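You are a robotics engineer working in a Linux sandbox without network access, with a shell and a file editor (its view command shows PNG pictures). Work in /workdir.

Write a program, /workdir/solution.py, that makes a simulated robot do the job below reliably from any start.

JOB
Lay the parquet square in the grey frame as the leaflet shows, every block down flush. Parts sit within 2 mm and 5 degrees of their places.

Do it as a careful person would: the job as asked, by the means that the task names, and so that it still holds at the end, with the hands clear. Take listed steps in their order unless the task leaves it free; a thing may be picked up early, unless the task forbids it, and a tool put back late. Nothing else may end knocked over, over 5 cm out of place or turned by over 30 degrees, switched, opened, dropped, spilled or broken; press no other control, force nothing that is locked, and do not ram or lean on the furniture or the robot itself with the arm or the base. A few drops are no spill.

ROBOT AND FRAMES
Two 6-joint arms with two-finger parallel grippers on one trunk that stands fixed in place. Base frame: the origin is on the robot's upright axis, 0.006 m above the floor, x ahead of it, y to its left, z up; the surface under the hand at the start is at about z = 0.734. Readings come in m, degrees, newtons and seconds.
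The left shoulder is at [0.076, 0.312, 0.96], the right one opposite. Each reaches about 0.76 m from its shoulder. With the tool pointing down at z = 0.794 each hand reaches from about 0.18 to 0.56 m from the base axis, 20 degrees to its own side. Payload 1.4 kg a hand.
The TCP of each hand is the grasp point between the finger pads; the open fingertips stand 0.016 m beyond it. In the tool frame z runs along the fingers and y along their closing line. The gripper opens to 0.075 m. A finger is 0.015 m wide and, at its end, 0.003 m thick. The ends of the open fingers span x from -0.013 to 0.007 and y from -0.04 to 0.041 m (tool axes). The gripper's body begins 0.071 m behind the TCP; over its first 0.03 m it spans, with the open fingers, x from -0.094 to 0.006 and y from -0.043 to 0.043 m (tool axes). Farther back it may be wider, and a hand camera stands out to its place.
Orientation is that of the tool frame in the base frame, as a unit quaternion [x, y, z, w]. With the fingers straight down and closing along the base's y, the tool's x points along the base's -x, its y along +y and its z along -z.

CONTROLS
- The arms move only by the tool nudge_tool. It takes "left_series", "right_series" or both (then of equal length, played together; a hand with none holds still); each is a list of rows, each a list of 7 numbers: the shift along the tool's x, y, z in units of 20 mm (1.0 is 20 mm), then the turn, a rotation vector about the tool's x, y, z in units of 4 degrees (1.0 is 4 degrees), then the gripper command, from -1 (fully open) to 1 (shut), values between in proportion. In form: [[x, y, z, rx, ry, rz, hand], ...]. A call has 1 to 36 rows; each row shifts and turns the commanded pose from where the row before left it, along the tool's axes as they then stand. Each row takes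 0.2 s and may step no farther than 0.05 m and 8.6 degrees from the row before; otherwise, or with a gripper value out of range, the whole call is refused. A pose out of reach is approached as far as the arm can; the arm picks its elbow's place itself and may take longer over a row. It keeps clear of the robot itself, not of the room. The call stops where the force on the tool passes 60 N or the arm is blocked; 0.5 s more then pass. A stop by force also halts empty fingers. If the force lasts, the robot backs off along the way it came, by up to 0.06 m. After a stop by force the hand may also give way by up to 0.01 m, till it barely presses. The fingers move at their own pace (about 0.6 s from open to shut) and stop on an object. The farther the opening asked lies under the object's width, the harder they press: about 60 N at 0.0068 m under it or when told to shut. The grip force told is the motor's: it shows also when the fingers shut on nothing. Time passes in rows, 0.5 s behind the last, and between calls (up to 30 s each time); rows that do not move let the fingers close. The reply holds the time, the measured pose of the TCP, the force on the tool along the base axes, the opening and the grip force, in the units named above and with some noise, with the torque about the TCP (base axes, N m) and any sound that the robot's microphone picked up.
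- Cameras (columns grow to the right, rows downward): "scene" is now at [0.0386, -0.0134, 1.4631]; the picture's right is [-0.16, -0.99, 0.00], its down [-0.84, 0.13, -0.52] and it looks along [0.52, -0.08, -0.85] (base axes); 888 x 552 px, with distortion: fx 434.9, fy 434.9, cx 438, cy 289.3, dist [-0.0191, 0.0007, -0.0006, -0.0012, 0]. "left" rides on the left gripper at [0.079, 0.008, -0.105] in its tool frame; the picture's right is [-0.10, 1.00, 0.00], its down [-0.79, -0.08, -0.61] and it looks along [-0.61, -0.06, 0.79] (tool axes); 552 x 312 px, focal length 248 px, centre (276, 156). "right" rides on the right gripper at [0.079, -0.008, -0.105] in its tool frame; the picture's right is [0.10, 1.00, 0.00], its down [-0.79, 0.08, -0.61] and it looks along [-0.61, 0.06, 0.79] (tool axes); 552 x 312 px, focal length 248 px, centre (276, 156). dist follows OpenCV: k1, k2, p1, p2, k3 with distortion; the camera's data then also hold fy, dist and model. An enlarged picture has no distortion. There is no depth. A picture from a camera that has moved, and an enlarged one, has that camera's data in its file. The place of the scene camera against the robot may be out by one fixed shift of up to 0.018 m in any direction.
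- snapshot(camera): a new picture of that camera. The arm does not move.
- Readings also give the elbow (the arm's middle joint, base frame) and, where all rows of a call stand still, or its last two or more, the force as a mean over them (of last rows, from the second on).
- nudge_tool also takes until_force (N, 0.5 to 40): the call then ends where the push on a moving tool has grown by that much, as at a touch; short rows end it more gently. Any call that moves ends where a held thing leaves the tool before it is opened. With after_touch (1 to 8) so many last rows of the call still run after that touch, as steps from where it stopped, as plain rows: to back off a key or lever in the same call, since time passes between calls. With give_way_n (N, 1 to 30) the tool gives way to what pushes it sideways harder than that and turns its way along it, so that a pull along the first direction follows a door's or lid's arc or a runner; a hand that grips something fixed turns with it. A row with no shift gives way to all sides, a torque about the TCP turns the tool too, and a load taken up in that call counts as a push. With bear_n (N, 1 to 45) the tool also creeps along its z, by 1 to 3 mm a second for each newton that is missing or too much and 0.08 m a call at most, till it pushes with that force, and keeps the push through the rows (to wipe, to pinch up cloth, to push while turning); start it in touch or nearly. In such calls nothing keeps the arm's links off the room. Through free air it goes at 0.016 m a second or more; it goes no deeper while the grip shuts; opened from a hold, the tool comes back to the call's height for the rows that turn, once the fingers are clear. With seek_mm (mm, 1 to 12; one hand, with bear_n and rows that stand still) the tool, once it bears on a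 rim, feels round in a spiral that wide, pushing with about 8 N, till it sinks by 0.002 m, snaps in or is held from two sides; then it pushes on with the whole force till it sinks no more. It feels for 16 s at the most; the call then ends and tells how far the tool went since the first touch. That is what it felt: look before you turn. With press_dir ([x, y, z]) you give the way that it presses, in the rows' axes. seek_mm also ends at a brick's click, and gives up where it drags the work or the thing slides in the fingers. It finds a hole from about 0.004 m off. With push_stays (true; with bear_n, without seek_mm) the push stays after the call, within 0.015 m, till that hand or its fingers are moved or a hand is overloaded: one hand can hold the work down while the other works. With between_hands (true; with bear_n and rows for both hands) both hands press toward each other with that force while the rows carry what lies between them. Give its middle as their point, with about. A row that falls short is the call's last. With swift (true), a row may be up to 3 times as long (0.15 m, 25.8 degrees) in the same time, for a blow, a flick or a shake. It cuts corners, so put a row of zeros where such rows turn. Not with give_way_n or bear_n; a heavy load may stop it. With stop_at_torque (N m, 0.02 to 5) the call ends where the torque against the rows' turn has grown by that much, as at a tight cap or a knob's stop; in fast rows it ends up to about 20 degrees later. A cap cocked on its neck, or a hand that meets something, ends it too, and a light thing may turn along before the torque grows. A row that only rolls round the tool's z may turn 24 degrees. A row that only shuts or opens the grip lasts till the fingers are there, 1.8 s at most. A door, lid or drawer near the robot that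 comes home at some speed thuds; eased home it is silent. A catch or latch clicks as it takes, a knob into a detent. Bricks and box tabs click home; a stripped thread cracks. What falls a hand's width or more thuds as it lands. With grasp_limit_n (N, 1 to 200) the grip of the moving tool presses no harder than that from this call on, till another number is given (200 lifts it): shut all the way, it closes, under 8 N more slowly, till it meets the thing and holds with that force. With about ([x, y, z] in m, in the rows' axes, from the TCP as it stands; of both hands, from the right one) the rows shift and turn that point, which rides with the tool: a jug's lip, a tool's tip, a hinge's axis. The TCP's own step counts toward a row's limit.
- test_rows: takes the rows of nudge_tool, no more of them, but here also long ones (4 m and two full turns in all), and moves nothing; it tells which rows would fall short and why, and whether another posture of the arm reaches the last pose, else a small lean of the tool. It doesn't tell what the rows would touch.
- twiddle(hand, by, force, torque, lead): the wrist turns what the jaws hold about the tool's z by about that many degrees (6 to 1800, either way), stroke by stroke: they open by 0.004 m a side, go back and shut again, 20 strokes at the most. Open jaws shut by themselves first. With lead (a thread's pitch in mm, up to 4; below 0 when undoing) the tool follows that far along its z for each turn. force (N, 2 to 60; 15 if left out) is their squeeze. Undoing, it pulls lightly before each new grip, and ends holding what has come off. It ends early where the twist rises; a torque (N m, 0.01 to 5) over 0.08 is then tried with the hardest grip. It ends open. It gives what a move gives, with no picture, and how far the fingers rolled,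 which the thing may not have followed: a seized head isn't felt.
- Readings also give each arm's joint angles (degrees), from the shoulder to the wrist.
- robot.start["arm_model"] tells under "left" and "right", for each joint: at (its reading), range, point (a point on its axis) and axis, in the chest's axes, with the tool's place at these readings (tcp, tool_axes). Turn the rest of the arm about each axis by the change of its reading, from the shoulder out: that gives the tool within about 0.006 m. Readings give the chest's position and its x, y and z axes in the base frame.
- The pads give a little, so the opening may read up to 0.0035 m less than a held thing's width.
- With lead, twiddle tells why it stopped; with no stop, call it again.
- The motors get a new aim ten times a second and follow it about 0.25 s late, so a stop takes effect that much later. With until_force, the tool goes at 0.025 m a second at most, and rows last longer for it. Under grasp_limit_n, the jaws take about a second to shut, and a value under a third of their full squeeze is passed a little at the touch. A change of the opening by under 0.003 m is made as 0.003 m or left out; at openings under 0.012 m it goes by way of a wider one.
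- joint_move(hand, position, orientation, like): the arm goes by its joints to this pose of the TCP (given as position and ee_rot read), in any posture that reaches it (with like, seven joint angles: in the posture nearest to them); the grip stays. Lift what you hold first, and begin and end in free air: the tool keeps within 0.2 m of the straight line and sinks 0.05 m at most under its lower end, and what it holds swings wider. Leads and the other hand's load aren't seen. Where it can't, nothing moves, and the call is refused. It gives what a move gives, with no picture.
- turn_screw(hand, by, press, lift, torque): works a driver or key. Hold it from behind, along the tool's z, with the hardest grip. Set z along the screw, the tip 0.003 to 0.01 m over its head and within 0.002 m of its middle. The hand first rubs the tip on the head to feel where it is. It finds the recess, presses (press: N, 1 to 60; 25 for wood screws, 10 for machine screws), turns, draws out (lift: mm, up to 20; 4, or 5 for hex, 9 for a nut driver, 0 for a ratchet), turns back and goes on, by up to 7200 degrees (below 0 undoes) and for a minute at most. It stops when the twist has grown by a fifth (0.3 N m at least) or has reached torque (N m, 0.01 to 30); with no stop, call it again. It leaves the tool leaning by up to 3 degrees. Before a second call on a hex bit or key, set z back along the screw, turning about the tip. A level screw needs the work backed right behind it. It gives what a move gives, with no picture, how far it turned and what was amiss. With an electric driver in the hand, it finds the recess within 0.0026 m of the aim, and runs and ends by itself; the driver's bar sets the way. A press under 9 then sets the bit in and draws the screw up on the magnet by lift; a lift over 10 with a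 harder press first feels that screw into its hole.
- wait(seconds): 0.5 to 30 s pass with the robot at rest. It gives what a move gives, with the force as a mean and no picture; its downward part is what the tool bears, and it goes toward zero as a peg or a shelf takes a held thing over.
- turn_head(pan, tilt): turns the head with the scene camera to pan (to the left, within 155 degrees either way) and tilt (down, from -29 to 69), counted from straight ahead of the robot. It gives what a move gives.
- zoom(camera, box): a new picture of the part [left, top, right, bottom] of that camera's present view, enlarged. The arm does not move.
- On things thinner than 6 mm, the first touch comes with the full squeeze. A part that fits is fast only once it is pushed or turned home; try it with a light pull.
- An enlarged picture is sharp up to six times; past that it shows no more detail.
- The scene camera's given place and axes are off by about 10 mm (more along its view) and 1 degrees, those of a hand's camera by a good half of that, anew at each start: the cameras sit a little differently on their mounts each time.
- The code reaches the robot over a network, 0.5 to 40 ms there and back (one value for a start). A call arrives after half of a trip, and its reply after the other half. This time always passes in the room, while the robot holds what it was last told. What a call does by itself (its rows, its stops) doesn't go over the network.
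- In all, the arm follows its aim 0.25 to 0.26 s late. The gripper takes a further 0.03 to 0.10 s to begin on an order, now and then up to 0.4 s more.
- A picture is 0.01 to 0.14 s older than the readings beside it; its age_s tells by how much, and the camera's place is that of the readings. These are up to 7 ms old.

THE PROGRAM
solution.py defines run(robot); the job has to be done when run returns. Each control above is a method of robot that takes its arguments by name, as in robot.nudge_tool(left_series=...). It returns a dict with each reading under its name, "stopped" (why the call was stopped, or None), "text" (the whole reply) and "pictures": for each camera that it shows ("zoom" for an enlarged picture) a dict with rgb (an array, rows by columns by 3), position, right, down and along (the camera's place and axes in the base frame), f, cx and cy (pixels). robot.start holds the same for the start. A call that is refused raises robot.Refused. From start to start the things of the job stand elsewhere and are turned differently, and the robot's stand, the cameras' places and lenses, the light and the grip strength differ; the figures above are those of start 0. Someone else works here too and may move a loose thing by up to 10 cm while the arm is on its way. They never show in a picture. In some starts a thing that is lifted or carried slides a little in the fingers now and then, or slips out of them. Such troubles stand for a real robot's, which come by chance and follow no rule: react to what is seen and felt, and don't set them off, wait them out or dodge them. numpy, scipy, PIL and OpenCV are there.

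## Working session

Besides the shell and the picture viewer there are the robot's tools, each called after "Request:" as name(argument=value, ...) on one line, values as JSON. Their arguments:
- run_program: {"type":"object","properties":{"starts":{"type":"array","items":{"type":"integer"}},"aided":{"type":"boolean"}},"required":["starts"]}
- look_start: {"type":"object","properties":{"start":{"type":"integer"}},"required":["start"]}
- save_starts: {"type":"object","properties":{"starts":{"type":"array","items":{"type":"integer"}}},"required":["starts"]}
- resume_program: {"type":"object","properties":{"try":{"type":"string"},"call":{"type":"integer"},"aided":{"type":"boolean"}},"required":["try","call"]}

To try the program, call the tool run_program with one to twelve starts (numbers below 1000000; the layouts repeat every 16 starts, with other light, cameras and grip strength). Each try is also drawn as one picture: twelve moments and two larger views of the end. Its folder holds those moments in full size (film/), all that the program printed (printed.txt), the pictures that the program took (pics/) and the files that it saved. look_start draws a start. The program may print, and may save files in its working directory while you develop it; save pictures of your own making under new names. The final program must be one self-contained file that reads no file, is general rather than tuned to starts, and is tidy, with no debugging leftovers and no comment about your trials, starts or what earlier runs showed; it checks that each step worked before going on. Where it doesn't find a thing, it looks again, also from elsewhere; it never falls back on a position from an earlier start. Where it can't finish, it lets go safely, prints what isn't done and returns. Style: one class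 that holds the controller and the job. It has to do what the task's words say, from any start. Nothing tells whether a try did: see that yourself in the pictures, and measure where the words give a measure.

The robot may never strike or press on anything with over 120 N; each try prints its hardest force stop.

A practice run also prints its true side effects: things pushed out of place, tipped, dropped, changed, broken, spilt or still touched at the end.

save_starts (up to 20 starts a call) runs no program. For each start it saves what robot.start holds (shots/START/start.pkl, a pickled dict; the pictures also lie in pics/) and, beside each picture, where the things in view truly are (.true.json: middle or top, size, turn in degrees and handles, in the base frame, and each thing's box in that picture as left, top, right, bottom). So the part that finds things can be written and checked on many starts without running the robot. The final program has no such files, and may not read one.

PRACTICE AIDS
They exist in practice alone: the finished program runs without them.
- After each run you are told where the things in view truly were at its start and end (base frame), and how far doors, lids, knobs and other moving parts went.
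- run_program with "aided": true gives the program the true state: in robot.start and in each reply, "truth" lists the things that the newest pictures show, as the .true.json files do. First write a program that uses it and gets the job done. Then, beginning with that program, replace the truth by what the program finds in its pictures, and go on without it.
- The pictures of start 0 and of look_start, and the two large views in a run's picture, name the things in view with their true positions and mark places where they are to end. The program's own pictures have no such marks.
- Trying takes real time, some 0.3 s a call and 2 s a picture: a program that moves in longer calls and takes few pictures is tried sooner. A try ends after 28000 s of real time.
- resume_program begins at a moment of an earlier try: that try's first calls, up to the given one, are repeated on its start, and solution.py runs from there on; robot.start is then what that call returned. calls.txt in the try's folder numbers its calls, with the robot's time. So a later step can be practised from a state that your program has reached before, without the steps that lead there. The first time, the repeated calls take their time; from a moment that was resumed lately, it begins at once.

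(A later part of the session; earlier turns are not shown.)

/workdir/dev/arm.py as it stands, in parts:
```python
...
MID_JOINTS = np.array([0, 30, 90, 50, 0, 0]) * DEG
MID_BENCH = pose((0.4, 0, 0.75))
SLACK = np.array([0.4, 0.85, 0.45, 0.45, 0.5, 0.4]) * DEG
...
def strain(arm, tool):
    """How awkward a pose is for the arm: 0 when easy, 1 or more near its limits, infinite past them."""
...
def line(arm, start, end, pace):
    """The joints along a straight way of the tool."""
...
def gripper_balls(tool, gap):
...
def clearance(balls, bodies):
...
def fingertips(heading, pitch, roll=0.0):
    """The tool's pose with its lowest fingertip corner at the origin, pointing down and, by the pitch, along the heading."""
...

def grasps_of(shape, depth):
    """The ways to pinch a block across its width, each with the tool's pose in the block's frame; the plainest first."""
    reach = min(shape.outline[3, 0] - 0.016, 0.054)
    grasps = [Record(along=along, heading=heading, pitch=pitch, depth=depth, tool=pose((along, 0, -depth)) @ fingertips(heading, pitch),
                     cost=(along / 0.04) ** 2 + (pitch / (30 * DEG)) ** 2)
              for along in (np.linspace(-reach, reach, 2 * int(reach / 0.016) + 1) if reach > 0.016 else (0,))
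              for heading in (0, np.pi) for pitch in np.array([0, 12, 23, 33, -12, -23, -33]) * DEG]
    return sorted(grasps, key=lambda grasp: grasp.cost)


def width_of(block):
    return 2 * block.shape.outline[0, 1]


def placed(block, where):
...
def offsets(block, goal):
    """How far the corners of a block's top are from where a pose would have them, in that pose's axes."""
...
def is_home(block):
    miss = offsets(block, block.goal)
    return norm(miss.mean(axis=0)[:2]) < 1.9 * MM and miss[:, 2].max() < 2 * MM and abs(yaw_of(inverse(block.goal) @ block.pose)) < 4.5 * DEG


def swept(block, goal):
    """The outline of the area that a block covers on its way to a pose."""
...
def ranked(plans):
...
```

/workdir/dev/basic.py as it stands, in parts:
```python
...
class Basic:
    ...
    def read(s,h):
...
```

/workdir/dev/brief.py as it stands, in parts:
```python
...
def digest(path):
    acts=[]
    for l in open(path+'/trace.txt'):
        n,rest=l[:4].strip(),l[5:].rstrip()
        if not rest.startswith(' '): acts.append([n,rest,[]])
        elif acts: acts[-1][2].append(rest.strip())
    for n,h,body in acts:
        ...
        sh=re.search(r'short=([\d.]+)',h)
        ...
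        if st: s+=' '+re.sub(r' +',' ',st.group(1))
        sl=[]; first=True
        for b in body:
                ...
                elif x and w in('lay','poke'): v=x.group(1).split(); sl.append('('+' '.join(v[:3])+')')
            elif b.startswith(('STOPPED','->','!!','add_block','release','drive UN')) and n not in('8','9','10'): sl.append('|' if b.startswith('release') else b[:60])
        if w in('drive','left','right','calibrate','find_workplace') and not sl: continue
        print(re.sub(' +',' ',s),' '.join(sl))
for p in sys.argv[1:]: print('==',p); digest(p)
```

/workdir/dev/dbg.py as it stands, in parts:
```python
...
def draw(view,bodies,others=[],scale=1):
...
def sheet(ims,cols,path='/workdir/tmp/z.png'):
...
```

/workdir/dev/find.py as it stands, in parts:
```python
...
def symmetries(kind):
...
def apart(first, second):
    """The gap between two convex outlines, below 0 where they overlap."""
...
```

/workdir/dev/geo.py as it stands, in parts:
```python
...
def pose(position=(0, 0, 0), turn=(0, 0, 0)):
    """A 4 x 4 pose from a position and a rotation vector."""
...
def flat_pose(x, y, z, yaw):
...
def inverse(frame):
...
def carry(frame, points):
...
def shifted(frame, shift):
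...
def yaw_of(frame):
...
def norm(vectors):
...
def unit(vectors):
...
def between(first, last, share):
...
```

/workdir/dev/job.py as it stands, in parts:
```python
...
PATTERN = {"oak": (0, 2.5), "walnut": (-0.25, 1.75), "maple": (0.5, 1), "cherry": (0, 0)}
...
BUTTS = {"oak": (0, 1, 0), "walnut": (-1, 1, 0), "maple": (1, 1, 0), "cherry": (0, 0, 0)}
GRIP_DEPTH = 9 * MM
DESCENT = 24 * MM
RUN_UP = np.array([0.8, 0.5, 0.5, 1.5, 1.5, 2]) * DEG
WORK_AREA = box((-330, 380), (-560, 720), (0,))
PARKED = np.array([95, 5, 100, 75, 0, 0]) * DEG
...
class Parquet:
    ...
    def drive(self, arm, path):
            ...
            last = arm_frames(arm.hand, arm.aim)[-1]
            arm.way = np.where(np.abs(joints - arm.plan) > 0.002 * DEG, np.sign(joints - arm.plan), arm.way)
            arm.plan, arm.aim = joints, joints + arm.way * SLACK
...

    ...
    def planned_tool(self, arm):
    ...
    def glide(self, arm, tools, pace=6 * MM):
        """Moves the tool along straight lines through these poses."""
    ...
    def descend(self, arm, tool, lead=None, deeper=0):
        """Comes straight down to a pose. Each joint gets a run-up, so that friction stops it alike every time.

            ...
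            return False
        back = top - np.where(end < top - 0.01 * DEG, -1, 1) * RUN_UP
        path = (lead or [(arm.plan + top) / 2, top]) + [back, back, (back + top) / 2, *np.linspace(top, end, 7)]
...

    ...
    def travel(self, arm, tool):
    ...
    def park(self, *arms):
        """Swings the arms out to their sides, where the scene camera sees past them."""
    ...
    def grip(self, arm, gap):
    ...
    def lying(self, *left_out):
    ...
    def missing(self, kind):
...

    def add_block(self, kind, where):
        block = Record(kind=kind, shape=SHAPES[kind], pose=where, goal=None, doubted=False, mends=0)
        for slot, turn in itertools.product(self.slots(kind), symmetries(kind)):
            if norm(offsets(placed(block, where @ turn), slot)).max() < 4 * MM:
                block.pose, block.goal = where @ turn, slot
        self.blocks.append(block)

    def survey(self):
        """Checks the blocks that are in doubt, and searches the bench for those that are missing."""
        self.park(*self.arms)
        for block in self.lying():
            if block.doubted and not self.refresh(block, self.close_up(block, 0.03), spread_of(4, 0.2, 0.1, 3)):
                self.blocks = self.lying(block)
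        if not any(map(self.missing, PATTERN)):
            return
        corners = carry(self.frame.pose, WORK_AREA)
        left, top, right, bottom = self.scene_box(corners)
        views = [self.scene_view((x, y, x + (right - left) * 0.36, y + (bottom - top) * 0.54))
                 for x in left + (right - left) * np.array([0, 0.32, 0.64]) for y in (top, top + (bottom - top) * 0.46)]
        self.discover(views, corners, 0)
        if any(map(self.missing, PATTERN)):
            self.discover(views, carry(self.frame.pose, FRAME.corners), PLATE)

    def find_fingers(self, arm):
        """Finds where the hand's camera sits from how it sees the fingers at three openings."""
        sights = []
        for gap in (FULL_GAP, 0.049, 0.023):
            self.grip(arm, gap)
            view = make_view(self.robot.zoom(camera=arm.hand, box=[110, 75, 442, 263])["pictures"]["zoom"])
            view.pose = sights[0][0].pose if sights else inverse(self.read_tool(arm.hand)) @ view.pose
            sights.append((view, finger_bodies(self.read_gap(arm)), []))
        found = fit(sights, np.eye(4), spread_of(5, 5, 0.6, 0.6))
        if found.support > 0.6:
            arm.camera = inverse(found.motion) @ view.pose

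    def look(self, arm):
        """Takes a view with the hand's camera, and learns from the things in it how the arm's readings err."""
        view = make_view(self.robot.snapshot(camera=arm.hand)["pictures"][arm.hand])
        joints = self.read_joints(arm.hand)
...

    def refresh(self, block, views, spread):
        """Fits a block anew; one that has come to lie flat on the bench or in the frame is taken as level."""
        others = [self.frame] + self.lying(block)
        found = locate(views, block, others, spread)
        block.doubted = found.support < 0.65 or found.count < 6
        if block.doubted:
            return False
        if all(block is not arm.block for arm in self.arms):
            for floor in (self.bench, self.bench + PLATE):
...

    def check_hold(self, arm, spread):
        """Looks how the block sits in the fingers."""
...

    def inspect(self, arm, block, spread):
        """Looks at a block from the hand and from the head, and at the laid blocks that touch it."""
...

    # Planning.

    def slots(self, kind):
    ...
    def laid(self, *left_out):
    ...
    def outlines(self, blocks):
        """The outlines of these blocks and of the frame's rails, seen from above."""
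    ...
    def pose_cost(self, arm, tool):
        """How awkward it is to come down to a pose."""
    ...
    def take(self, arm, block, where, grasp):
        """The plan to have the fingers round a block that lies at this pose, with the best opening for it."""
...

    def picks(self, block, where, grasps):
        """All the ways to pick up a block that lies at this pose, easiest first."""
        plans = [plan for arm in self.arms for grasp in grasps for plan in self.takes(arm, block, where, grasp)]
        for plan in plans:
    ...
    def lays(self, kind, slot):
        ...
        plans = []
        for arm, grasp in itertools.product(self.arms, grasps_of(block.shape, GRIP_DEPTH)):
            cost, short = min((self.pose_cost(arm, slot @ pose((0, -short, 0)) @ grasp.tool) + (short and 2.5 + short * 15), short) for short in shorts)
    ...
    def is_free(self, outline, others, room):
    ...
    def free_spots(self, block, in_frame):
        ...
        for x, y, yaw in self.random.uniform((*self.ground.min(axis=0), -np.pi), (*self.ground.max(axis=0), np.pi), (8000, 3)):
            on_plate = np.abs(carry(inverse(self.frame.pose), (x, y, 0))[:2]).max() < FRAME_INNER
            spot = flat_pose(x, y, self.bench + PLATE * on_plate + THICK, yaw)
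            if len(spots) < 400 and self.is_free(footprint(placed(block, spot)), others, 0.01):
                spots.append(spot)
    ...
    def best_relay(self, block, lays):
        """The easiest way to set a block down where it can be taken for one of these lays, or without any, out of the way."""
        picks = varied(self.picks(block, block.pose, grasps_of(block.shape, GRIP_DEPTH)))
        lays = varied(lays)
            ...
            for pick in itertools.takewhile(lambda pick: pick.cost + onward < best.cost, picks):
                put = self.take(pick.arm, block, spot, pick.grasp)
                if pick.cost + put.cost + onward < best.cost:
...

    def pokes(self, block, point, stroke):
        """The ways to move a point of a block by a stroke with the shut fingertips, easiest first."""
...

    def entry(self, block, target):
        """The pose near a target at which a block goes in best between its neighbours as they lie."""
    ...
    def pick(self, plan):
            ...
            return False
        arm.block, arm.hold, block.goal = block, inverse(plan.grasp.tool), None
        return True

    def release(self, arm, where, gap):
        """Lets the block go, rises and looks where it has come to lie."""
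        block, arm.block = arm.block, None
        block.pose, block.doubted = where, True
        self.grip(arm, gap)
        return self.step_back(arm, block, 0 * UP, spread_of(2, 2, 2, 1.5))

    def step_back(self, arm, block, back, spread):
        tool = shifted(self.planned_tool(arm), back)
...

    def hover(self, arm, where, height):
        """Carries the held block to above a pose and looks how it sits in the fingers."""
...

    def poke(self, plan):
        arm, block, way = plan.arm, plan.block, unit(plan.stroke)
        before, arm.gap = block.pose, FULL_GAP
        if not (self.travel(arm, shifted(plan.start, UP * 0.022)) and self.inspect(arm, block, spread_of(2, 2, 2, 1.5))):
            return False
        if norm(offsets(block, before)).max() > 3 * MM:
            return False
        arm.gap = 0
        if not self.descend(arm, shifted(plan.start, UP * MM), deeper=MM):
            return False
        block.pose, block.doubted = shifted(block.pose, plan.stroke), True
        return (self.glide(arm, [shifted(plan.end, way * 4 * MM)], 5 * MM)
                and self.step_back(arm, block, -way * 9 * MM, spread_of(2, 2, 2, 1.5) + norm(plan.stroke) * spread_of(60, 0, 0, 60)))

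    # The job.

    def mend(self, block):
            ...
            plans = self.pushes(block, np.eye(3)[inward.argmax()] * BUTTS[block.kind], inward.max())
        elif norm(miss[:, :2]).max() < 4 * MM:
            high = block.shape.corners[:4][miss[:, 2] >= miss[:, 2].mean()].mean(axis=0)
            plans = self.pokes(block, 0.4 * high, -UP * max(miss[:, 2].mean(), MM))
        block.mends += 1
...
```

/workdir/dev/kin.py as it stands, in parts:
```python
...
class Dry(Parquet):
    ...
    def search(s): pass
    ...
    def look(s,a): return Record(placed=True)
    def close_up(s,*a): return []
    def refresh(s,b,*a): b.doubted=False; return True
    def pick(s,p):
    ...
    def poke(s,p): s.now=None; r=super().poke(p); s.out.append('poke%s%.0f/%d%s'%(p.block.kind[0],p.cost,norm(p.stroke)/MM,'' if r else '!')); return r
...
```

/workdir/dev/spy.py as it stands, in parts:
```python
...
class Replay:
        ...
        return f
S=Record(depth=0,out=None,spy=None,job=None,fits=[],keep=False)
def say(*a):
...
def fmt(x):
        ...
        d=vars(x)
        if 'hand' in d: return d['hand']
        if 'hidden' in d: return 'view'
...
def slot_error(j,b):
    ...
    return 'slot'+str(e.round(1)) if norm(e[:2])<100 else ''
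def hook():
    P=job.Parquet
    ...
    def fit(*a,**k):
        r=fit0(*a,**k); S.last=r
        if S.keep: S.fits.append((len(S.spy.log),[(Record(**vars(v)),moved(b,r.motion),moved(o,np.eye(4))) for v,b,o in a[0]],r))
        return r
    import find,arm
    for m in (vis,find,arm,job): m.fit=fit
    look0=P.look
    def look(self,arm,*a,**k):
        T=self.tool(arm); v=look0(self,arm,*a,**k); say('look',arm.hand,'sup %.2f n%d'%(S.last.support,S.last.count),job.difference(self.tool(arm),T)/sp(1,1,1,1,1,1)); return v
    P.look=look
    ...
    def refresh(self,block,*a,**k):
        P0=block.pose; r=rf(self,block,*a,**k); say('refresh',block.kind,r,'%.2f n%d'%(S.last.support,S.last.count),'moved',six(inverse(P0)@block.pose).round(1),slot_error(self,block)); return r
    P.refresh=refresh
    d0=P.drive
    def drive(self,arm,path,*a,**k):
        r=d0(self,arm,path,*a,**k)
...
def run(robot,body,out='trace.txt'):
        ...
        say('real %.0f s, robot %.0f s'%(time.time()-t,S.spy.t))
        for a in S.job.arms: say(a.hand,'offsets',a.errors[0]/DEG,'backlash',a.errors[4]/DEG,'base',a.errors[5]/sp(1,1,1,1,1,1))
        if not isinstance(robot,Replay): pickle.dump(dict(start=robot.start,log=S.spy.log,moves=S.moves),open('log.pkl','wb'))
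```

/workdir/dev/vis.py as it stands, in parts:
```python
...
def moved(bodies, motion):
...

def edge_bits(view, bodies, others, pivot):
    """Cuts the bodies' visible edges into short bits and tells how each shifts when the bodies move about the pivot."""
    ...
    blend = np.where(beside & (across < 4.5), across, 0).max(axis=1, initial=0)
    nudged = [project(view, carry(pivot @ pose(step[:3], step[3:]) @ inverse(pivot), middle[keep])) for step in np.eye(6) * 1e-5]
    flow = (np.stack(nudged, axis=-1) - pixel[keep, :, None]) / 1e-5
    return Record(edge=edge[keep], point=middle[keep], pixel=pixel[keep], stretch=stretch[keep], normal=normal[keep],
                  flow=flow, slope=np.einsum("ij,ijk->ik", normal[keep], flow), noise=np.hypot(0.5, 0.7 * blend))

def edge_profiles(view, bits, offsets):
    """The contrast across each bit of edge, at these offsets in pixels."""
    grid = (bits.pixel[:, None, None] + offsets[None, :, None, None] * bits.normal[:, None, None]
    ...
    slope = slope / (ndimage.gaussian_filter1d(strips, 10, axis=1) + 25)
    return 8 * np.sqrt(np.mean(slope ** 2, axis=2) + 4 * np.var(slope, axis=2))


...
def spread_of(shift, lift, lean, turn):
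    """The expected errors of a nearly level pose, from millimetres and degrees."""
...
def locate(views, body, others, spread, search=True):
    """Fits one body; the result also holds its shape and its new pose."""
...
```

```bash
cd /workdir && free -g | head -2 && python3 - <<'E'
s=open('/workdir/dev/spy.py').read()
s=s.replace('''        if S.keep: S.fits.append((len(S.spy.log),[(Record(**vars(v)),moved(b,r.motion),moved(o,np.eye(4))) for v,b,o in a[0]],r))
''','')
s=s.replace('''    import find,arm
''','''    import find,arm
    mv=vis.make_view
    def make_view(p): v=mv(p); v.n=len(S.spy.log); return v
    job.make_view=make_view
''')
s=s.replace('''        P0=block.pose; r=rf(self,block,*a,**k);''','''        P0=block.pose; note(self,'refresh',a[0],block); r=rf(self,block,*a,**k); S.fits[-1].after=block.pose;''')
s=s.replace('''v=look0(self,arm,*a,**k);''','''v=look0(self,arm,*a,**k); note(self,'look',[v],None);''')
s=s.replace('''def hook():''','''def note(j,what,views,block):
    S.fits.append(Record(n=len(S.spy.log),what=what,frame=j.frame.pose,index=[k for k,b in enumerate(j.blocks) if b is block],
        blocks=[Record(kind=b.kind,pose=b.pose,goal=b.goal,doubted=b.doubted,held=any(a.block is b for a in j.arms)) for b in j.blocks],
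        views=[Record(n=v.n,pose=v.pose,hidden=cv2.imencode('.png',v.hidden)[1]) for v in views]))
def load(path):
    D=pickle.load(open(path+'/log.pkl','rb')); F=pickle.load(open(path+'/fits.pkl','rb'))
    def get(n,what=None,k=0):
        f=[f for f in F if f.n==n and what in(None,f.what)][k]; vs=[]
        for u in f.views:
            p=list(D['log'][u.n-1][2]['pictures'].values())[0]; v=vis.make_view(dict(p,rgb=cv2.imdecode(p['rgb'],1))); v.pose=u.pose; v.hidden=cv2.imdecode(u.hidden,0); v.n=u.n; vs.append(v)
        B=[Record(**vars(b),shape=SHAPES[b.kind]) for b in f.blocks]
        return Record(views=vs,frame=Record(shape=FRAME,pose=f.frame),blocks=B,block=B[f.index[0]] if f.index else None,after=getattr(f,'after',None))
    return D,F,get
def hook():''')
s=s.replace('''        if not isinstance(robot,Replay): pickle''','''        pickle.dump(S.fits,open(os.path.join(os.path.dirname(out),'fits.pkl'),'wb'))
        if not isinstance(robot,Replay): pickle''')
open('/workdir/dev/spy.py','w').write(s)
E
cat > dev/replay.py <<'E'
import sys; sys.path.insert(0,'/workdir/dev')
import spy
spy.run(spy.Replay(sys.argv[1]),lambda j:j.run(),sys.argv[1]+'/replay.txt')
E
time (python3 dev/replay.py runs/015_start0 & python3 dev/replay.py runs/015_start3; wait); tail -3 runs/015_start3/trace.txt | cut -c1-200; grep -n "^ 56[0-9]" runs/015_start3/trace.txt | cut -c1-150
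```

```text
               total        used        free      shared  buff/cache   available
Mem:               3           0           3           0           0           3
Not done; still to be laid: 1 oak, 4 walnut, 4 maple, 1 cherry.
Not done; still to be laid: 1 maple, 1 cherry.
 602 real 837 s, robot 759 s
 602 left offsets [0.39 0.44 0.76 0.36 0.81 2.95] backlash [-0.18 -0.06 -0.02 -0.08 -0.03 -0.08] base [  1.17  16.88 -12.86   0.13  -0.89  -0.64]
 602 right offsets [ 0.19  0.48  0.04 -2.57 -0.15 -1.93] backlash [-0.14 -0.03 -0.01 -0.03 -0.06 -0.01] base [-13.81  17.9  -12.86  -0.08  -0.77  -0.83]
800: 560   look right sup 0.99 n233 [-0.06  0.15  0.15  0.    0.    0.01]
801: 561   refresh maple True 0.99 n77 moved [ 0.2 -0.   1.  -0.  -0.   0. ] slot[ 0.8  1.4  0.  -0.  -0.   0. ]
802: 561   refresh maple True 1.00 n68 moved [-0.   0.  -0.1  0.  -0.   0. ] slot[-0.5  1.2  0.1  0.   0.   0. ]
803: 561   refresh walnut True 0.95 n42 moved [-0.   0.1  0.  -0.   0.  -0.1] slot[-0.8  0.8 -0.6  3.9 -0.9  0. ]
804: 561   refresh walnut True 0.84 n31 moved [ 0.2  0.   0.1 -0.  -0.   0.1] slot[-0.8  1.   0.1 -0.  -0.   0. ]
805: 561 relay maple<18.1 39.8 19.0 y-1.4 t0.0>
806: 561 -> relay False
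807: 561 survey
808: 563   drive 35 miss [-3.5  0.3 -1.9 -0.2  0.5 -0.1] F [ 0. -0.  0.] gap 75.0 
809: 564   refresh maple True 1.00 n86 moved [-0.  -0.4 -0.1 -0.   0.  -0.2] slot[ 1.   0.1  0.1 -0.   0.   0.3]
810: 565   refresh oak True 1.00 n103 moved [ 0.1  0.  -0.1  0.  -0.  -0. ] slot[ 0.3  0.4  0.1 -0.   0.  -0. ]
811: 566   refresh cherry True 1.00 n102 moved [ 0.2  0.  -0.1  0.   0.  -0.1] 
812: 567   refresh maple True 0.99 n76 moved [ 0.1  0.1 -0.   0.  -0.  -0.1] slot[-0.5  1.2  0.1  0.   0.  -0. ]
813: 568   refresh oak True 1.00 n104 moved [ 1.   0.1  0.   0.  -0.   0. ] slot[ 0.3  0.9  0.   0.  -0.   0. ]
814: 569   refresh oak True 0.96 n67 moved [ 0.4  0.7  0.   0.   0.  -0.1] slot[ 0.7  1.4 -0.7 -3.9  0.7  0.2]
real	1m11.305s
user	1m30.350s
sys	0m0.941s
```

```bash
cd /workdir && cat > tmp/v.py <<'E'
import sys; sys.path.insert(0,'/workdir/dev')
import spy
from dbg import *
from job import *
D,F,get=spy.load(sys.argv[1]); ims=[]
for n in sys.argv[2:]:
    g=get(int(n),'refresh')
    for v in g.views:
        im=draw(v,[placed(g.block,g.after)],[g.frame]+[b for b in g.blocks if b is not g.block],1)
        if im.shape[1]>600 or im.shape[0]>400: k=min(552/im.shape[1],400/im.shape[0]); im=cv2.resize(im,None,fx=k,fy=k,interpolation=cv2.INTER_AREA)
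        cv2.putText(im,n,(5,20),0,.6,(0,0,255),2); ims.append(im)
sheet(ims,2 if len(ims)<7 else 4)
E
python3 tmp/v.py runs/015_start3 134 267 561
```

```text
(no output)
```

View /workdir/tmp/z.png

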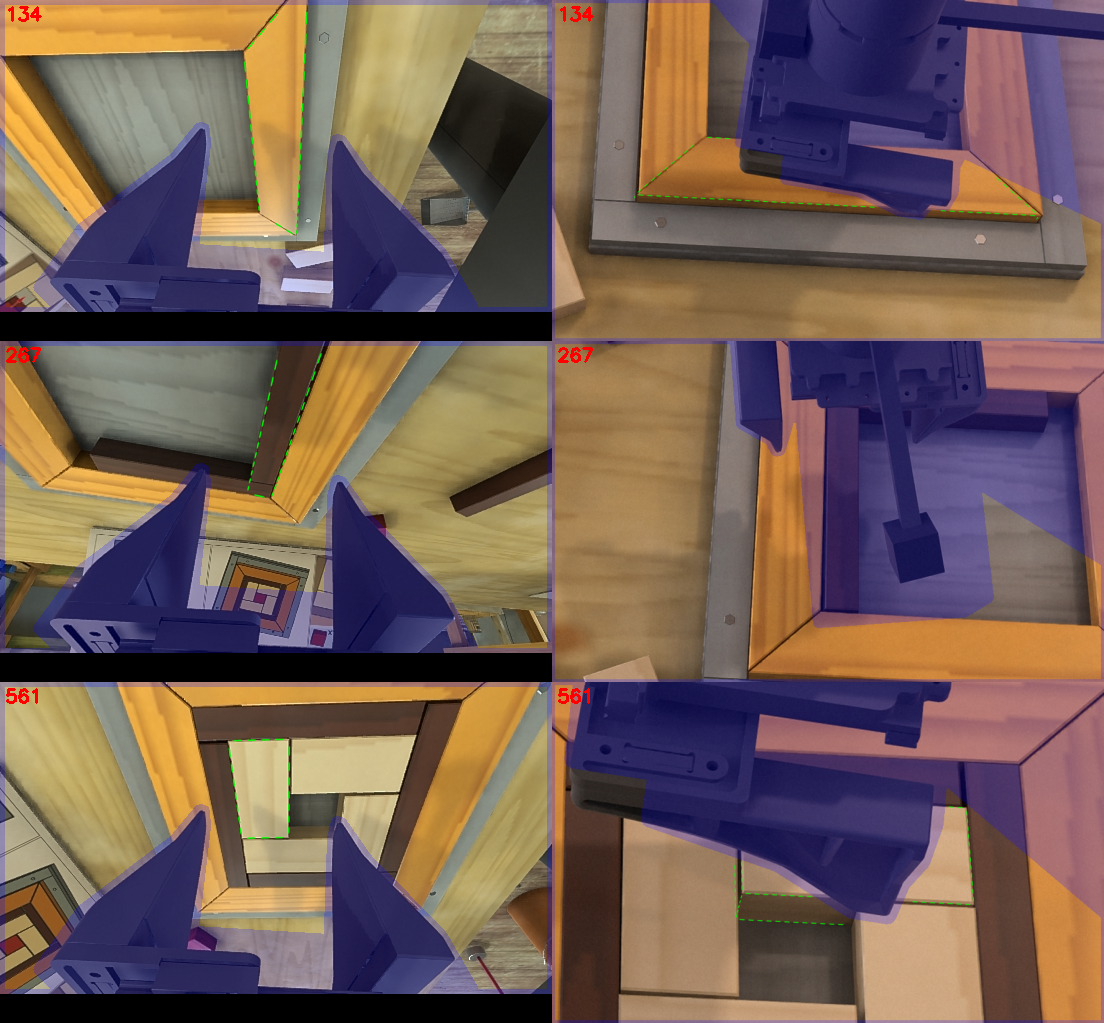

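```bash
cd /workdir && cat > dev/ed.py <<'E'
"""Helpers for scripted edits."""
class File:
    def __init__(s,n): s.p=f'/workdir/dev/{n}.py'; s.t=open(s.p).read()
    def __enter__(s): return s
    def __exit__(s,e,*a):
        if e is None: open(s.p,'w').write(s.t)
    def sub(s,a,b):
        assert s.t.count(a)==1,(s.t.count(a),a); s.t=s.t.replace(a,b)
    def cut(s,a,b,new):
        assert s.t.count(a)==1,(s.t.count(a),a); i=s.t.index(a); j=s.t.index(b,i+1) if b else len(s.t); s.t=s.t[:i]+new+s.t[j:]
E
cd dev && python3 - <<'E'
from ed import File
with File('vis') as f:
    f.sub('''    nudged = [project''','''    joint = in_joint(middle[keep], edge[keep], edges)
    blend = np.maximum(blend, joint * 1.5 * MM * view.f / norm(middle[keep] - view.pose[:3, 3]))
    nudged = [project''')
    f.sub("normal=normal[keep],\n","normal=normal[keep], joint=joint,\n")
    f.sub("edge=edge[keep], point=middle[keep], ","edge=edge[keep], ")
    f.sub('''def edge_bits(''','''def in_joint(points, edge, edges):
    """Which points on edges have another edge running close beside them."""
    span = edges[:, 1] - edges[:, 0]
    away = points[:, None] - edges[:, 0]
    share = np.clip(np.sum(away * span, axis=2) / norm(span) ** 2, 0, 1)
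    beside = (norm(away - share[..., None] * span) < 3.5 * MM) & (np.abs(unit(span[edge]) @ unit(span).T) > 0.995)
    return np.sum(beside & (share > 0) & (share < 1), axis=1) > 1


def edge_bits(''')
    f.sub('''    """The contrast across each bit of edge, at these offsets in pixels."""''','''    """The contrast across each bit of edge, at these offsets in pixels. The two sides of a joint count as one line."""''')
    f.sub('''    return 8 * np.sqrt(np.mean(slope ** 2, axis=2) + 4 * np.var(slope, axis=2))
''','''    contrast = 8 * np.sqrt(np.mean(slope ** 2, axis=2) + 4 * np.var(slope, axis=2))
    return np.where(bits.joint[:, None], 1.5 * ndimage.gaussian_filter1d(contrast, 5, axis=1, mode="constant"), contrast)
''')
with File('arm') as f:
    f.sub('''def width_of(''','''def pinched(hold):
    """How a block comes to sit in the tool's frame when the fingers shut on it: square to them and in their middle."""
    axis = np.cross(hold[:3, 1], (0, np.sign(hold[1, 1]), 0))
    hold = pose((0, 0, 0.012), unit(axis) * np.arcsin(norm(axis))) @ shifted(hold, (0, 0, -0.012))
    return shifted(hold, (0, -hold[1, 3], 0))


def width_of(''')
    f.sub("< 1.9 * MM and","< 2 * MM and")
with File('job') as f:
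    f.sub("> 0.002 * DEG","> 0.02 * DEG")
    f.sub("end < top - 0.01 * DEG","end < top - 0.12 * DEG")
    f.sub("DESCENT = 24 * MM\n","DESCENT = 24 * MM\nBEARING = 8 * MM\n")
    f.cut('    def add_block(','        if not any(map(self.missing, PATTERN)):','''    def add_block(self, kind, where):
        block = Record(kind=kind, shape=SHAPES[kind], pose=where, goal=None, doubted=False, mends=0)
        for slot, turn in itertools.product(self.slots(kind), symmetries(kind)):
            if norm(offsets(placed(block, where @ turn), slot)[:, :2]).max() < 0.012:
                block.pose, block.goal = where @ turn, slot
        self.blocks.append(block)

    def in_frame(self, where):
        return np.abs((inverse(self.frame.pose) @ where)[:2, 3]).max() < FRAME_INNER

    def level(self, where):
        """The pose of a block that lies flat on the bench or the frame's floor below this one."""
        return flat_pose(*where[:2, 3], self.bench + PLATE * self.in_frame(where) + THICK, yaw_of(where))

    def recheck(self, block, views):
        """Finds a block near where it was taken to be. It counts as lying flat unless the views speak against that."""
        others = [self.frame] + self.lying(block)
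        flat = placed(block, self.level(block.pose))
        best, best_score = None, 0.65
        for guess, spread, doubt in ((flat, spread_of(1, 0.1, 0.05, 1), 0), (flat, spread_of(6, 0.1, 0.05, 5), 0.05),
                                     (block, spread_of(4, 5, 5, 3), 0.15)):
            if best_score < 0.9 - doubt:
                found = locate(views, guess, others, spread)
                if found.count > 8 and found.support - doubt > best_score:
                    best, best_score = found, found.support - doubt
        if best:
            block.pose, block.doubted = best.pose, False
        return bool(best)

    def survey(self):
        """Checks the blocks that are in the frame or in doubt, and searches the bench for those that are missing."""
        self.park(*self.arms)
        views = self.close_up(self.frame, 0.005)
        for block in sorted(self.lying(), key=lambda block: not block.doubted):
            inside = self.in_frame(block.pose)
            if (inside or block.doubted) and not self.recheck(block, views if inside else self.close_up(block, 0.04)):
                self.blocks = self.lying(block)
''')
    f.cut('    def refresh(','    def check_hold(','''    def refresh(self, block, views, spread):
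        found = locate(views, block, [self.frame] + self.lying(block), spread)
        block.doubted = found.support < 0.65 or found.count < 6
        if not block.doubted:
            block.pose = found.pose
        return not block.doubted

''')
    f.cut('    def inspect(','    # Planning.','')
    f.cut("            on_plate = ","            if len(spots)","            spot = self.level(flat_pose(x, y, 0, yaw))\n")
    f.cut('    def pokes(','    def entry(','''    def pokes(self, block, point, way, stroke):
        """The ways to bear on a point of a block with the shut fingertips and move it by a stroke, easiest first."""
        others = [self.frame] + self.lying(block)
        plans = []
        for arm, slant in itertools.product(self.arms, SLANTS):
            tool = shifted(slant, carry(block.pose, point))
            if strain(arm, tool) < np.inf:
                back = next((back for back in np.arange(30) * MM if clearance(gripper_balls(shifted(tool, -way * back), 0), [block]) > 0), 0.03)
                start, end = shifted(tool, -way * (back + 5 * MM)), shifted(tool, stroke - way * back)
                cost = max(self.pose_cost(arm, start), self.pose_cost(arm, shifted(end, way * BEARING))) + 200 * back + 3 * (1 + tool[2, 2])
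                if cost < np.inf:
                    room = min(self.room(between(start, end, share), 0, others) for share in np.linspace(0, 1, 5))
                    plans.append(Record(arm=arm, block=block, start=start, way=way, stroke=stroke,
                                        cost=cost + 6 * MM / room if room > MM else np.inf))
        return ranked(plans)

    def pushes(self, block, axis, distance):
        """The ways to push a block along one of its own axes, easiest first."""
        half = np.array([block.shape.outline[[0, 3], 0].mean(), width_of(block) / 2, 0])
        way = block.pose[:3, :3] @ axis
        for aside in (0, -0.5, 0.5):
            plans = self.pokes(block, half * (aside * (axis == 0) - axis) - UP * GRIP_DEPTH, way, way * distance)
            if plans:
                return plans
        return []

    def drags(self, block, axis, distance):
        """The ways to draw a block along one of its own axes by bearing on its top, easiest first."""
        spare = block.shape.outline[3, 0] - 0.015
        for along in (0, -0.5, 0.5, -1, 1):
            plans = self.pokes(block, (along * spare, 0, 0), -UP, block.pose[:3, :3] @ axis * distance)
            if plans:
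                return plans
        return []

    def best_shove(self, block):
        """The easiest way to slide a block that is too far away or hemmed in to where it can be picked up."""
        others = self.outlines(self.lying(block) + [self.leaflet])
        plans = []
        for axis, distance in itertools.product(np.r_[np.eye(3)[:2], -np.eye(3)[:2]], (0.025, 0.05, 0.09)):
            goal = block.pose @ pose(axis * distance)
            if all(apart(swept(block, goal), other) > -MM for other in others) and self.is_free(goal[None, :2, 3], [], 0):
                for pick in self.picks(block, goal, grasps_of(block.shape, GRIP_DEPTH))[:1]:
                    for plan in self.pushes(block, axis, distance)[:1] + self.drags(block, axis, distance)[:1]:
                        plan.cost += pick.cost
                        plans.append(plan)
        return next(iter(ranked(plans)), None)

''')
    f.sub("arm.block, arm.hold, block.goal = block, inverse(plan.grasp.tool), None","arm.block, arm.hold, block.goal = block, pinched(inverse(self.tool(arm)) @ block.pose), None")
    f.cut('    def release(','    def hover(','''    def release(self, arm, where, gap):
        """Eases the fingers so that they still guide the block as it settles, then opens them and rises."""
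        block, arm.block = arm.block, None
        block.pose, block.doubted = where, True
        self.grip(arm, width_of(block) + MM)
        return self.grip(arm, gap) and self.glide(arm, [shifted(self.planned_tool(arm), UP * 0.02)])

''')
    f.cut('    def poke(self','    # The job.','''    def poke(self, plan):
        arm, block = plan.arm, plan.block
        arm.gap = FULL_GAP
        if not (self.travel(arm, shifted(plan.start, UP * 0.022)) and self.look(arm).placed) or block.doubted:
            return False
        arm.gap, block.doubted = 0, True
        if not self.descend(arm, shifted(plan.start, UP * MM), deeper=MM):
            return False
        block.pose = shifted(block.pose, plan.stroke)
        bearing = plan.way * (5 * MM + BEARING)
        return self.glide(arm, [shifted(plan.start, shift) for shift in (bearing, bearing + plan.stroke, bearing + plan.stroke, plan.stroke)], 5 * MM)

''')
    f.sub("self.pokes(block, 0.4 * high, -UP * max(miss[:, 2].mean(), MM))","self.pokes(block, 0.4 * high, -UP, -UP * miss[:, 2].mean())")
    f.sub("elif norm(miss[:, :2]).max() < 4 * MM:","elif miss[:, 2].max() > 2 * MM and norm(miss[:, :2]).max() < 4 * MM:")
with File('spy') as f:
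    f.sub("    d0=P.drive\n",'''    rc=P.recheck
    def recheck(self,block,views):
        P0=block.pose; note(self,'refresh',views,block); n=len(S.sups); r=rc(self,block,views); S.fits[-1].after=block.pose; d=six(inverse(P0)@block.pose)
        if not r or S.fits[-1].blocks[S.fits[-1].index[0]].doubted or np.abs(d).max()>.7 or len(S.sups)>n+1: say('recheck',block.kind,r,'/'.join('%.2f'%x for x in S.sups[n:]),'n%d'%S.last.count,'moved',d.round(1),slot_error(self,block))
        return r
    P.recheck=recheck
    d0=P.drive
''')
    f.sub("S.last=r\n","S.last=r; S.sups.append(r.support)\n"); f.sub("fits=[],","fits=[],sups=[],")
    f.sub("        for a in S.job.arms: say(","        say('final',' '.join(b.kind[0]+'(%.1f %.1f)'%tuple(job.offsets(b,b.goal).mean(0)[:2]/MM) for b in sorted(S.job.laid(),key=lambda b:b.kind)))\n        for a in S.job.arms: say(")
with File('brief') as f:
    f.sub("            elif b.startswith(('STOPPED'","""            elif b.startswith('recheck'):
                x=re.search(r'slot\\[(.*)\\]',b) or re.search(r'moved \\[(.*)\\]',b); v=b.split()
                if 'False' in b: sl.append('NO:'+v[1]+v[3])
                elif 'slot' in b or '/' in v[3]: sl.append(v[1][0]+(v[3] if '/' in v[3] else '')+'['+' '.join(x.group(1).split()[i] for i in (0,1,2,5))+']')
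            elif b.startswith(('STOPPED'""")
    f.sub("        print(re.sub(' +',' ',s),' '.join(sl))","        if w in('final','real'): s=h\n        print(' =>' if w=='survey' else '\\n'+re.sub(' +',' ',s),' '.join(sl),end='')")
    f.sub("print('==',p); digest(p)","print('==',p,end=''); digest(p); print()")
    f.sub("        sl=[]; first","        if re.search(r'way=\\[.* -1\\. *\\]',h): s+=' TOP'\n        sl=[]; first")
E
cd .. && timeout 550 python3 dev/kin.py 0 1 9 3
```

```text
1 13 {} 15s Or0>3 Or0>0 Or0>0 Or0>0 pokew4/89 Wl2>put0 Wr0>0 Wl0>5 Wl2>put0 Wr0>0 pokew3/90 Wl2>put0 Wr0>0 Mr0>0 Mr0>0 Ml0>put0 Mr0>0 Ml0>put0 Mr0>0 pokec2/90 Cr0>2
9 13 {'walnut': np.int64(1), 'maple': 4, 'cherry': 1} 7s Or0>3 Or0>put0 Ol0>0 Or0>0 Or0>0 Wl0>0 Wl0>0 Wl0>0
3 13 {} 13s Or0>0 Or0>1 Or0>0 Or0>0 Wl0>2 Wl0>2 Wl0>9s96 pokew3/95 Wl0>put0 Wr0>0 Mr0>0 Ml1>4 Mr0>0 Ml0>put0 Mr0>0 pokec2/90 Cl1>put0 Cr0>0
```

```bash
cd /workdir && python3 tmp/top2.py 9 12 2 3
```

```text
(no output)
```

View /workdir/tmp/z.png

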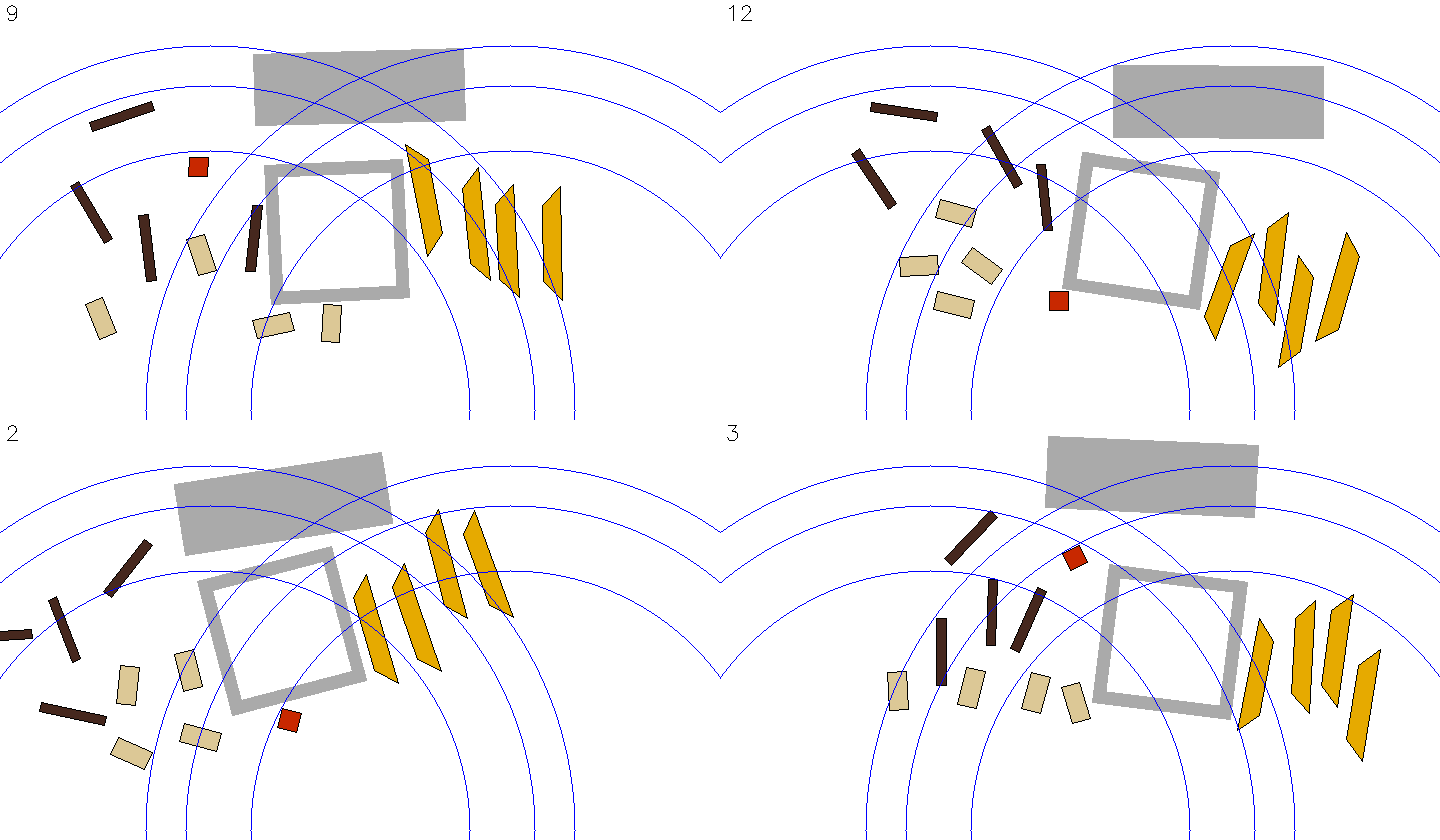

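```bash
cd /workdir/dev && python3 - <<'E'
from ed import File
with File('arm') as f:
    f.cut('def grasps_of(','def pinched(','''def grasps_of(shape, rolls=(0,)):
    """The ways to pinch a block across its width, each with the tool's pose in the block's frame.

    A rolled pinch reaches farther; the block turns square to the fingers as they shut.
    """
    reach = min(shape.outline[3, 0] - 0.016, 0.054)
    return [Record(heading=heading, pitch=pitch, tool=pose((along, 0, -GRIP_DEPTH)) @ fingertips(heading, pitch, roll),
                   cost=(along / 0.04) ** 2 + (pitch / (30 * DEG)) ** 2 + abs(roll) / (6 * DEG))
            for along in (np.linspace(-reach, reach, 2 * int(reach / 0.016) + 1) if reach > 0.016 else (0,))
            for heading in (0, np.pi) for pitch in np.array([0, 12, 23, 33, -12, -23, -33]) * DEG for roll in rolls]


''')
    f.sub("MID_BENCH = ","GRIP_DEPTH = 9 * MM\nMID_BENCH = ")
with File('job') as f:
    f.sub("GRIP_DEPTH = 9 * MM\n","")
    f.sub('''    def picks(self, block, where, grasps):
        """All the ways to pick up a block that lies at this pose, easiest first."""
        plans = [plan for arm in self.arms for grasp in grasps for''','''    def picks(self, block, where, rolls=(0,)):
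        """All the ways to pick up a block that lies at this pose, easiest first."""
        plans = [plan for arm in self.arms for grasp in grasps_of(block.shape, rolls) for''')
    f.sub("itertools.product(self.arms, grasps_of(block.shape, GRIP_DEPTH))","itertools.product(self.arms, grasps_of(block.shape))")
    f.sub("self.picks(block, block.pose, grasps_of(block.shape, GRIP_DEPTH))","self.picks(block, block.pose, np.linspace(-1, 1, 5) * 0.008 / width_of(block))")
    f.sub("self.picks(block, goal, grasps_of(block.shape, GRIP_DEPTH))","self.picks(block, goal)")
    f.sub("(0.025, 0.05, 0.09)","(0.025, 0.05, 0.09, 0.13)")
    f.sub("plan.cost += pick.cost\n","plan.cost += pick.cost + 20 * distance\n")
    f.sub("put = self.take(pick.arm, block, spot, pick.grasp)","put = self.take(pick.arm, block, spot, Record(tool=inverse(pinched(inverse(pick.grasp.tool)))))")
with File('spy') as f:
    f.sub("        if 'hand' in d:","        if 'pitch' in d: return 'g'+str(np.r_[d['tool'][0,3]/MM,d['heading']/DEG,d['pitch']/DEG,np.arcsin(d['tool'][2,1])/DEG].round().astype(int).tolist()).replace(' ','')\n        if 'hand' in d:")
with File('brief') as f:
    f.sub("        sh=re","        g=re.search(r'grasp=g(\\S+)',h)\n        if g and w=='pick': s+=' '+g.group(1)\n        sh=re")
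E
cd .. && timeout 550 python3 dev/kin.py 0 1 9 12; cat > solution.py <<'E'
import sys,os; sys.path.insert(0,'/workdir/dev')
import spy,job
if os.getcwd().endswith('start12'):
    g=job.grasps_of; job.grasps_of=lambda shape,rolls=None:g(shape)
def run(robot): spy.run(robot,lambda j:j.run())
E
```

```text
1 13 {} 17s Or0>3 Or0>0 Or0>0 Or0>0 pokew6/89 Wl2>put0 Wr0>0 Wl0>5 Wl2>put0 Wr0>0 Wl5>put0 Wr0>0 Mr0>0 Mr0>0 Ml0>put0 Mr0>0 Ml0>put0 Mr0>0 Cr4>put0 Cr0>0
9 13 {} 9s Or0>3 Or0>put0 Ol0>0 Or0>0 Or0>0 Wl0>0 Wl0>0 Wl0>0 Wl5>put0 Wl0>0 Ml0>0 Ml0>0 Ml0>2 Ml0>0 Cl0>0
12 13 {} 6s Or0>0 Or0>0 Or0>0 Or0>0 Wr0>1 Wl0>1 Wl0>1 Wl4>put0 Wr0>0 Ml0>1 Ml0>1 Mr0>1 Mr0>2 Cr1>0
```

Request:
run_program(starts=[1,9,12], aided=true)

```text
start 1: the program ran to its end; ended at 1321 s after 536 calls; force stops 0; side effects: none; picture: runs/016_start1/film.png
truly, at the start (base frame, m): oak border middle [0.318, -0.191, 0.741], turned -79.0 degrees; oak border middle [0.409, -0.396, 0.741], turned 150.0 degrees; oak border middle [0.377, -0.506, 0.741], turned -10.0 degrees; oak border middle [0.426, -0.575, 0.741], turned 175.0 degrees; walnut strip middle [0.716, 0.029, 0.741], turned 171.0 degrees; walnut strip middle [0.659, 0.084, 0.741], turned -4.0 degrees; walnut strip middle [0.538, 0.353, 0.741], turned 115.0 degrees; walnut strip middle [0.717, 0.224, 0.741], turned -43.0 degrees; maple block middle [0.443, -0.014, 0.741], turned -73.0 degrees; maple block middle [0.529, 0.186, 0.741], turned 69.0 degrees; maple block middle [0.409, 0.096, 0.741], turned -25.0 degrees; maple block middle [0.402, 0.202, 0.741], turned -43.0 degrees; cherry square middle [0.619, -0.029, 0.741], turned 65.0 degrees; stripped gear middle [0.42, 0.593, 0.736], turned -66.0 degrees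; blue tray middle [0.541, 0.509, 0.744], turned -100.0 degrees
truly, at the end (base frame, m): oak border middle [0.593, -0.221, 0.753], turned 84.0 degrees; oak border middle [0.403, -0.2, 0.753], turned -96.0 degrees; oak border middle [0.488, -0.306, 0.753], turned -6.0 degrees; oak border middle [0.508, -0.116, 0.753], turned 174.0 degrees; walnut strip middle [0.43, -0.214, 0.753], turned 84.0 degrees; walnut strip middle [0.496, -0.143, 0.753], turned 174.0 degrees; walnut strip middle [0.501, -0.279, 0.753], turned -6.0 degrees; walnut strip middle [0.566, -0.208, 0.753], turned 84.0 degrees; maple block middle [0.522, -0.174, 0.753], turned 174.0 degrees; maple block middle [0.474, -0.246, 0.753], turned 173.0 degrees; maple block middle [0.461, -0.186, 0.753], turned -96.0 degrees; maple block middle [0.535, -0.235, 0.753], turned 84.0 degrees; cherry square middle [0.499, -0.211, 0.753], turned 84.0 degrees; stripped gear middle [0.42, 0.593, 0.736], turned -66.0 degrees
The parquet square is laid.

start 9: the program ran to its end; ended at 948 s after 418 calls; force stops 0; side effects: none; picture: runs/016_start9/film.png
truly, at the start (base frame, m): oak border middle [0.483, -0.132, 0.745], turned -169.0 degrees; oak border middle [0.43, -0.231, 0.745], turned 6.0 degrees; oak border middle [0.397, -0.294, 0.745], turned 3.0 degrees; oak border middle [0.393, -0.385, 0.745], turned 1.0 degrees; walnut strip middle [0.403, 0.212, 0.745], turned -6.0 degrees; walnut strip middle [0.647, 0.476, 0.745], turned 109.0 degrees; walnut strip middle [0.384, 0.425, 0.745], turned 7.0 degrees; walnut strip middle [0.455, 0.537, 0.745], turned 31.0 degrees; maple block middle [0.233, 0.057, 0.745], turned 177.0 degrees; maple block middle [0.229,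 0.173, 0.745], turned 103.0 degrees; maple block middle [0.243, 0.518, 0.745], turned -158.0 degrees; maple block middle [0.37, 0.317, 0.745], turned -162.0 degrees; cherry square middle [0.546, 0.323, 0.745], turned 179.0 degrees
truly, at the end (base frame, m): oak border middle [0.321, 0.041, 0.757], turned -87.0 degrees; oak border middle [0.512, 0.05, 0.757], turned 93.0 degrees; oak border middle [0.421, -0.049, 0.757], turned 3.0 degrees; oak border middle [0.413, 0.141, 0.757], turned -177.0 degrees; walnut strip middle [0.43, -0.021, 0.757], turned 3.0 degrees; walnut strip middle [0.35, 0.033, 0.757], turned 93.0 degrees; walnut strip middle [0.405, 0.113, 0.757], turned 3.0 degrees; walnut strip middle [0.484, 0.059, 0.757], turned -87.0 degrees; maple block middle [0.378, 0.064, 0.757], turned 93.0 degrees; maple block middle [0.435, 0.086, 0.757], turned -178.0 degrees; maple block middle [0.399, 0.008, 0.757], turned -177.0 degrees; maple block middle [0.456, 0.028, 0.757], turned 93.0 degrees; cherry square middle [0.417, 0.047, 0.757], turned -178.0 degrees; stripped gear middle [0.215, 0.827, 0.74], turned -57.0 degrees; blue tray middle [0.348, 0.764, 0.748], turned -91.0 degrees
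The parquet square is laid.

start 12: the program ran to its end; ended at 1073 s after 470 calls; force stops 0; side effects: none; picture: runs/016_start12/film.png
truly, at the start (base frame, m): oak border middle [0.312, -0.293, 0.757], turned -20.0 degrees; oak border middle [0.345, -0.385, 0.757], turned -7.0 degrees; oak border middle [0.254, -0.435, 0.757], turned 170.0 degrees; oak border middle [0.3, -0.52, 0.757], turned 164.0 degrees; walnut strip middle [0.566, 0.156, 0.757], turned -150.0 degrees; walnut strip middle [0.485, 0.071, 0.757], turned -174.0 degrees; walnut strip middle [0.656, 0.352, 0.757], turned -99.0 degrees; walnut strip middle [0.522, 0.412, 0.757], turned 34.0 degrees; maple block middle [0.348, 0.196, 0.757], turned -127.0 degrees; maple block middle [0.348, 0.322, 0.757], turned -88.0 degrees; maple block middle [0.453, 0.248, 0.757], turned 74.0 degrees; maple block middle [0.27, 0.252, 0.757], turned 77.0 degrees; cherry square middle [0.278, 0.042, 0.757], turned -89.0 degrees; stripped gear middle [0.372, 0.683, 0.752], turned -68.0 degrees; blue tray middle [0.49, 0.595, 0.76], turned -102.0 degrees; leaflet middle [0.697, -0.278, 0.88], turned -90.0 degrees
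truly, at the end (base frame, m): oak border middle [0.404, -0.217, 0.769], turned -8.0 degrees; oak border middle [0.513, -0.137, 0.769], turned 82.0 degrees; oak border middle [0.324, -0.108, 0.769], turned -98.0 degrees; oak border middle [0.433, -0.028, 0.769], turned 172.0 degrees; walnut strip middle [0.35, -0.123, 0.769], turned 82.0 degrees; walnut strip middle [0.487, -0.122, 0.769], turned -98.0 degrees; walnut strip middle [0.419, -0.19, 0.769], turned 172.0 degrees; walnut strip middle [0.42, -0.055, 0.769], turned -8.0 degrees; maple block middle [0.395, -0.158, 0.769], turned 172.0 degrees; maple block middle [0.444, -0.088, 0.769], turned 172.0 degrees; maple block middle [0.383, -0.097, 0.769], turned 82.0 degrees; maple block middle [0.454, -0.148, 0.769], turned 82.0 degrees; cherry square middle [0.419, -0.123, 0.769], turned -98.0 degrees; stripped gear middle [0.372, 0.683, 0.752], turned -68.0 degrees
The parquet square is laid.
```

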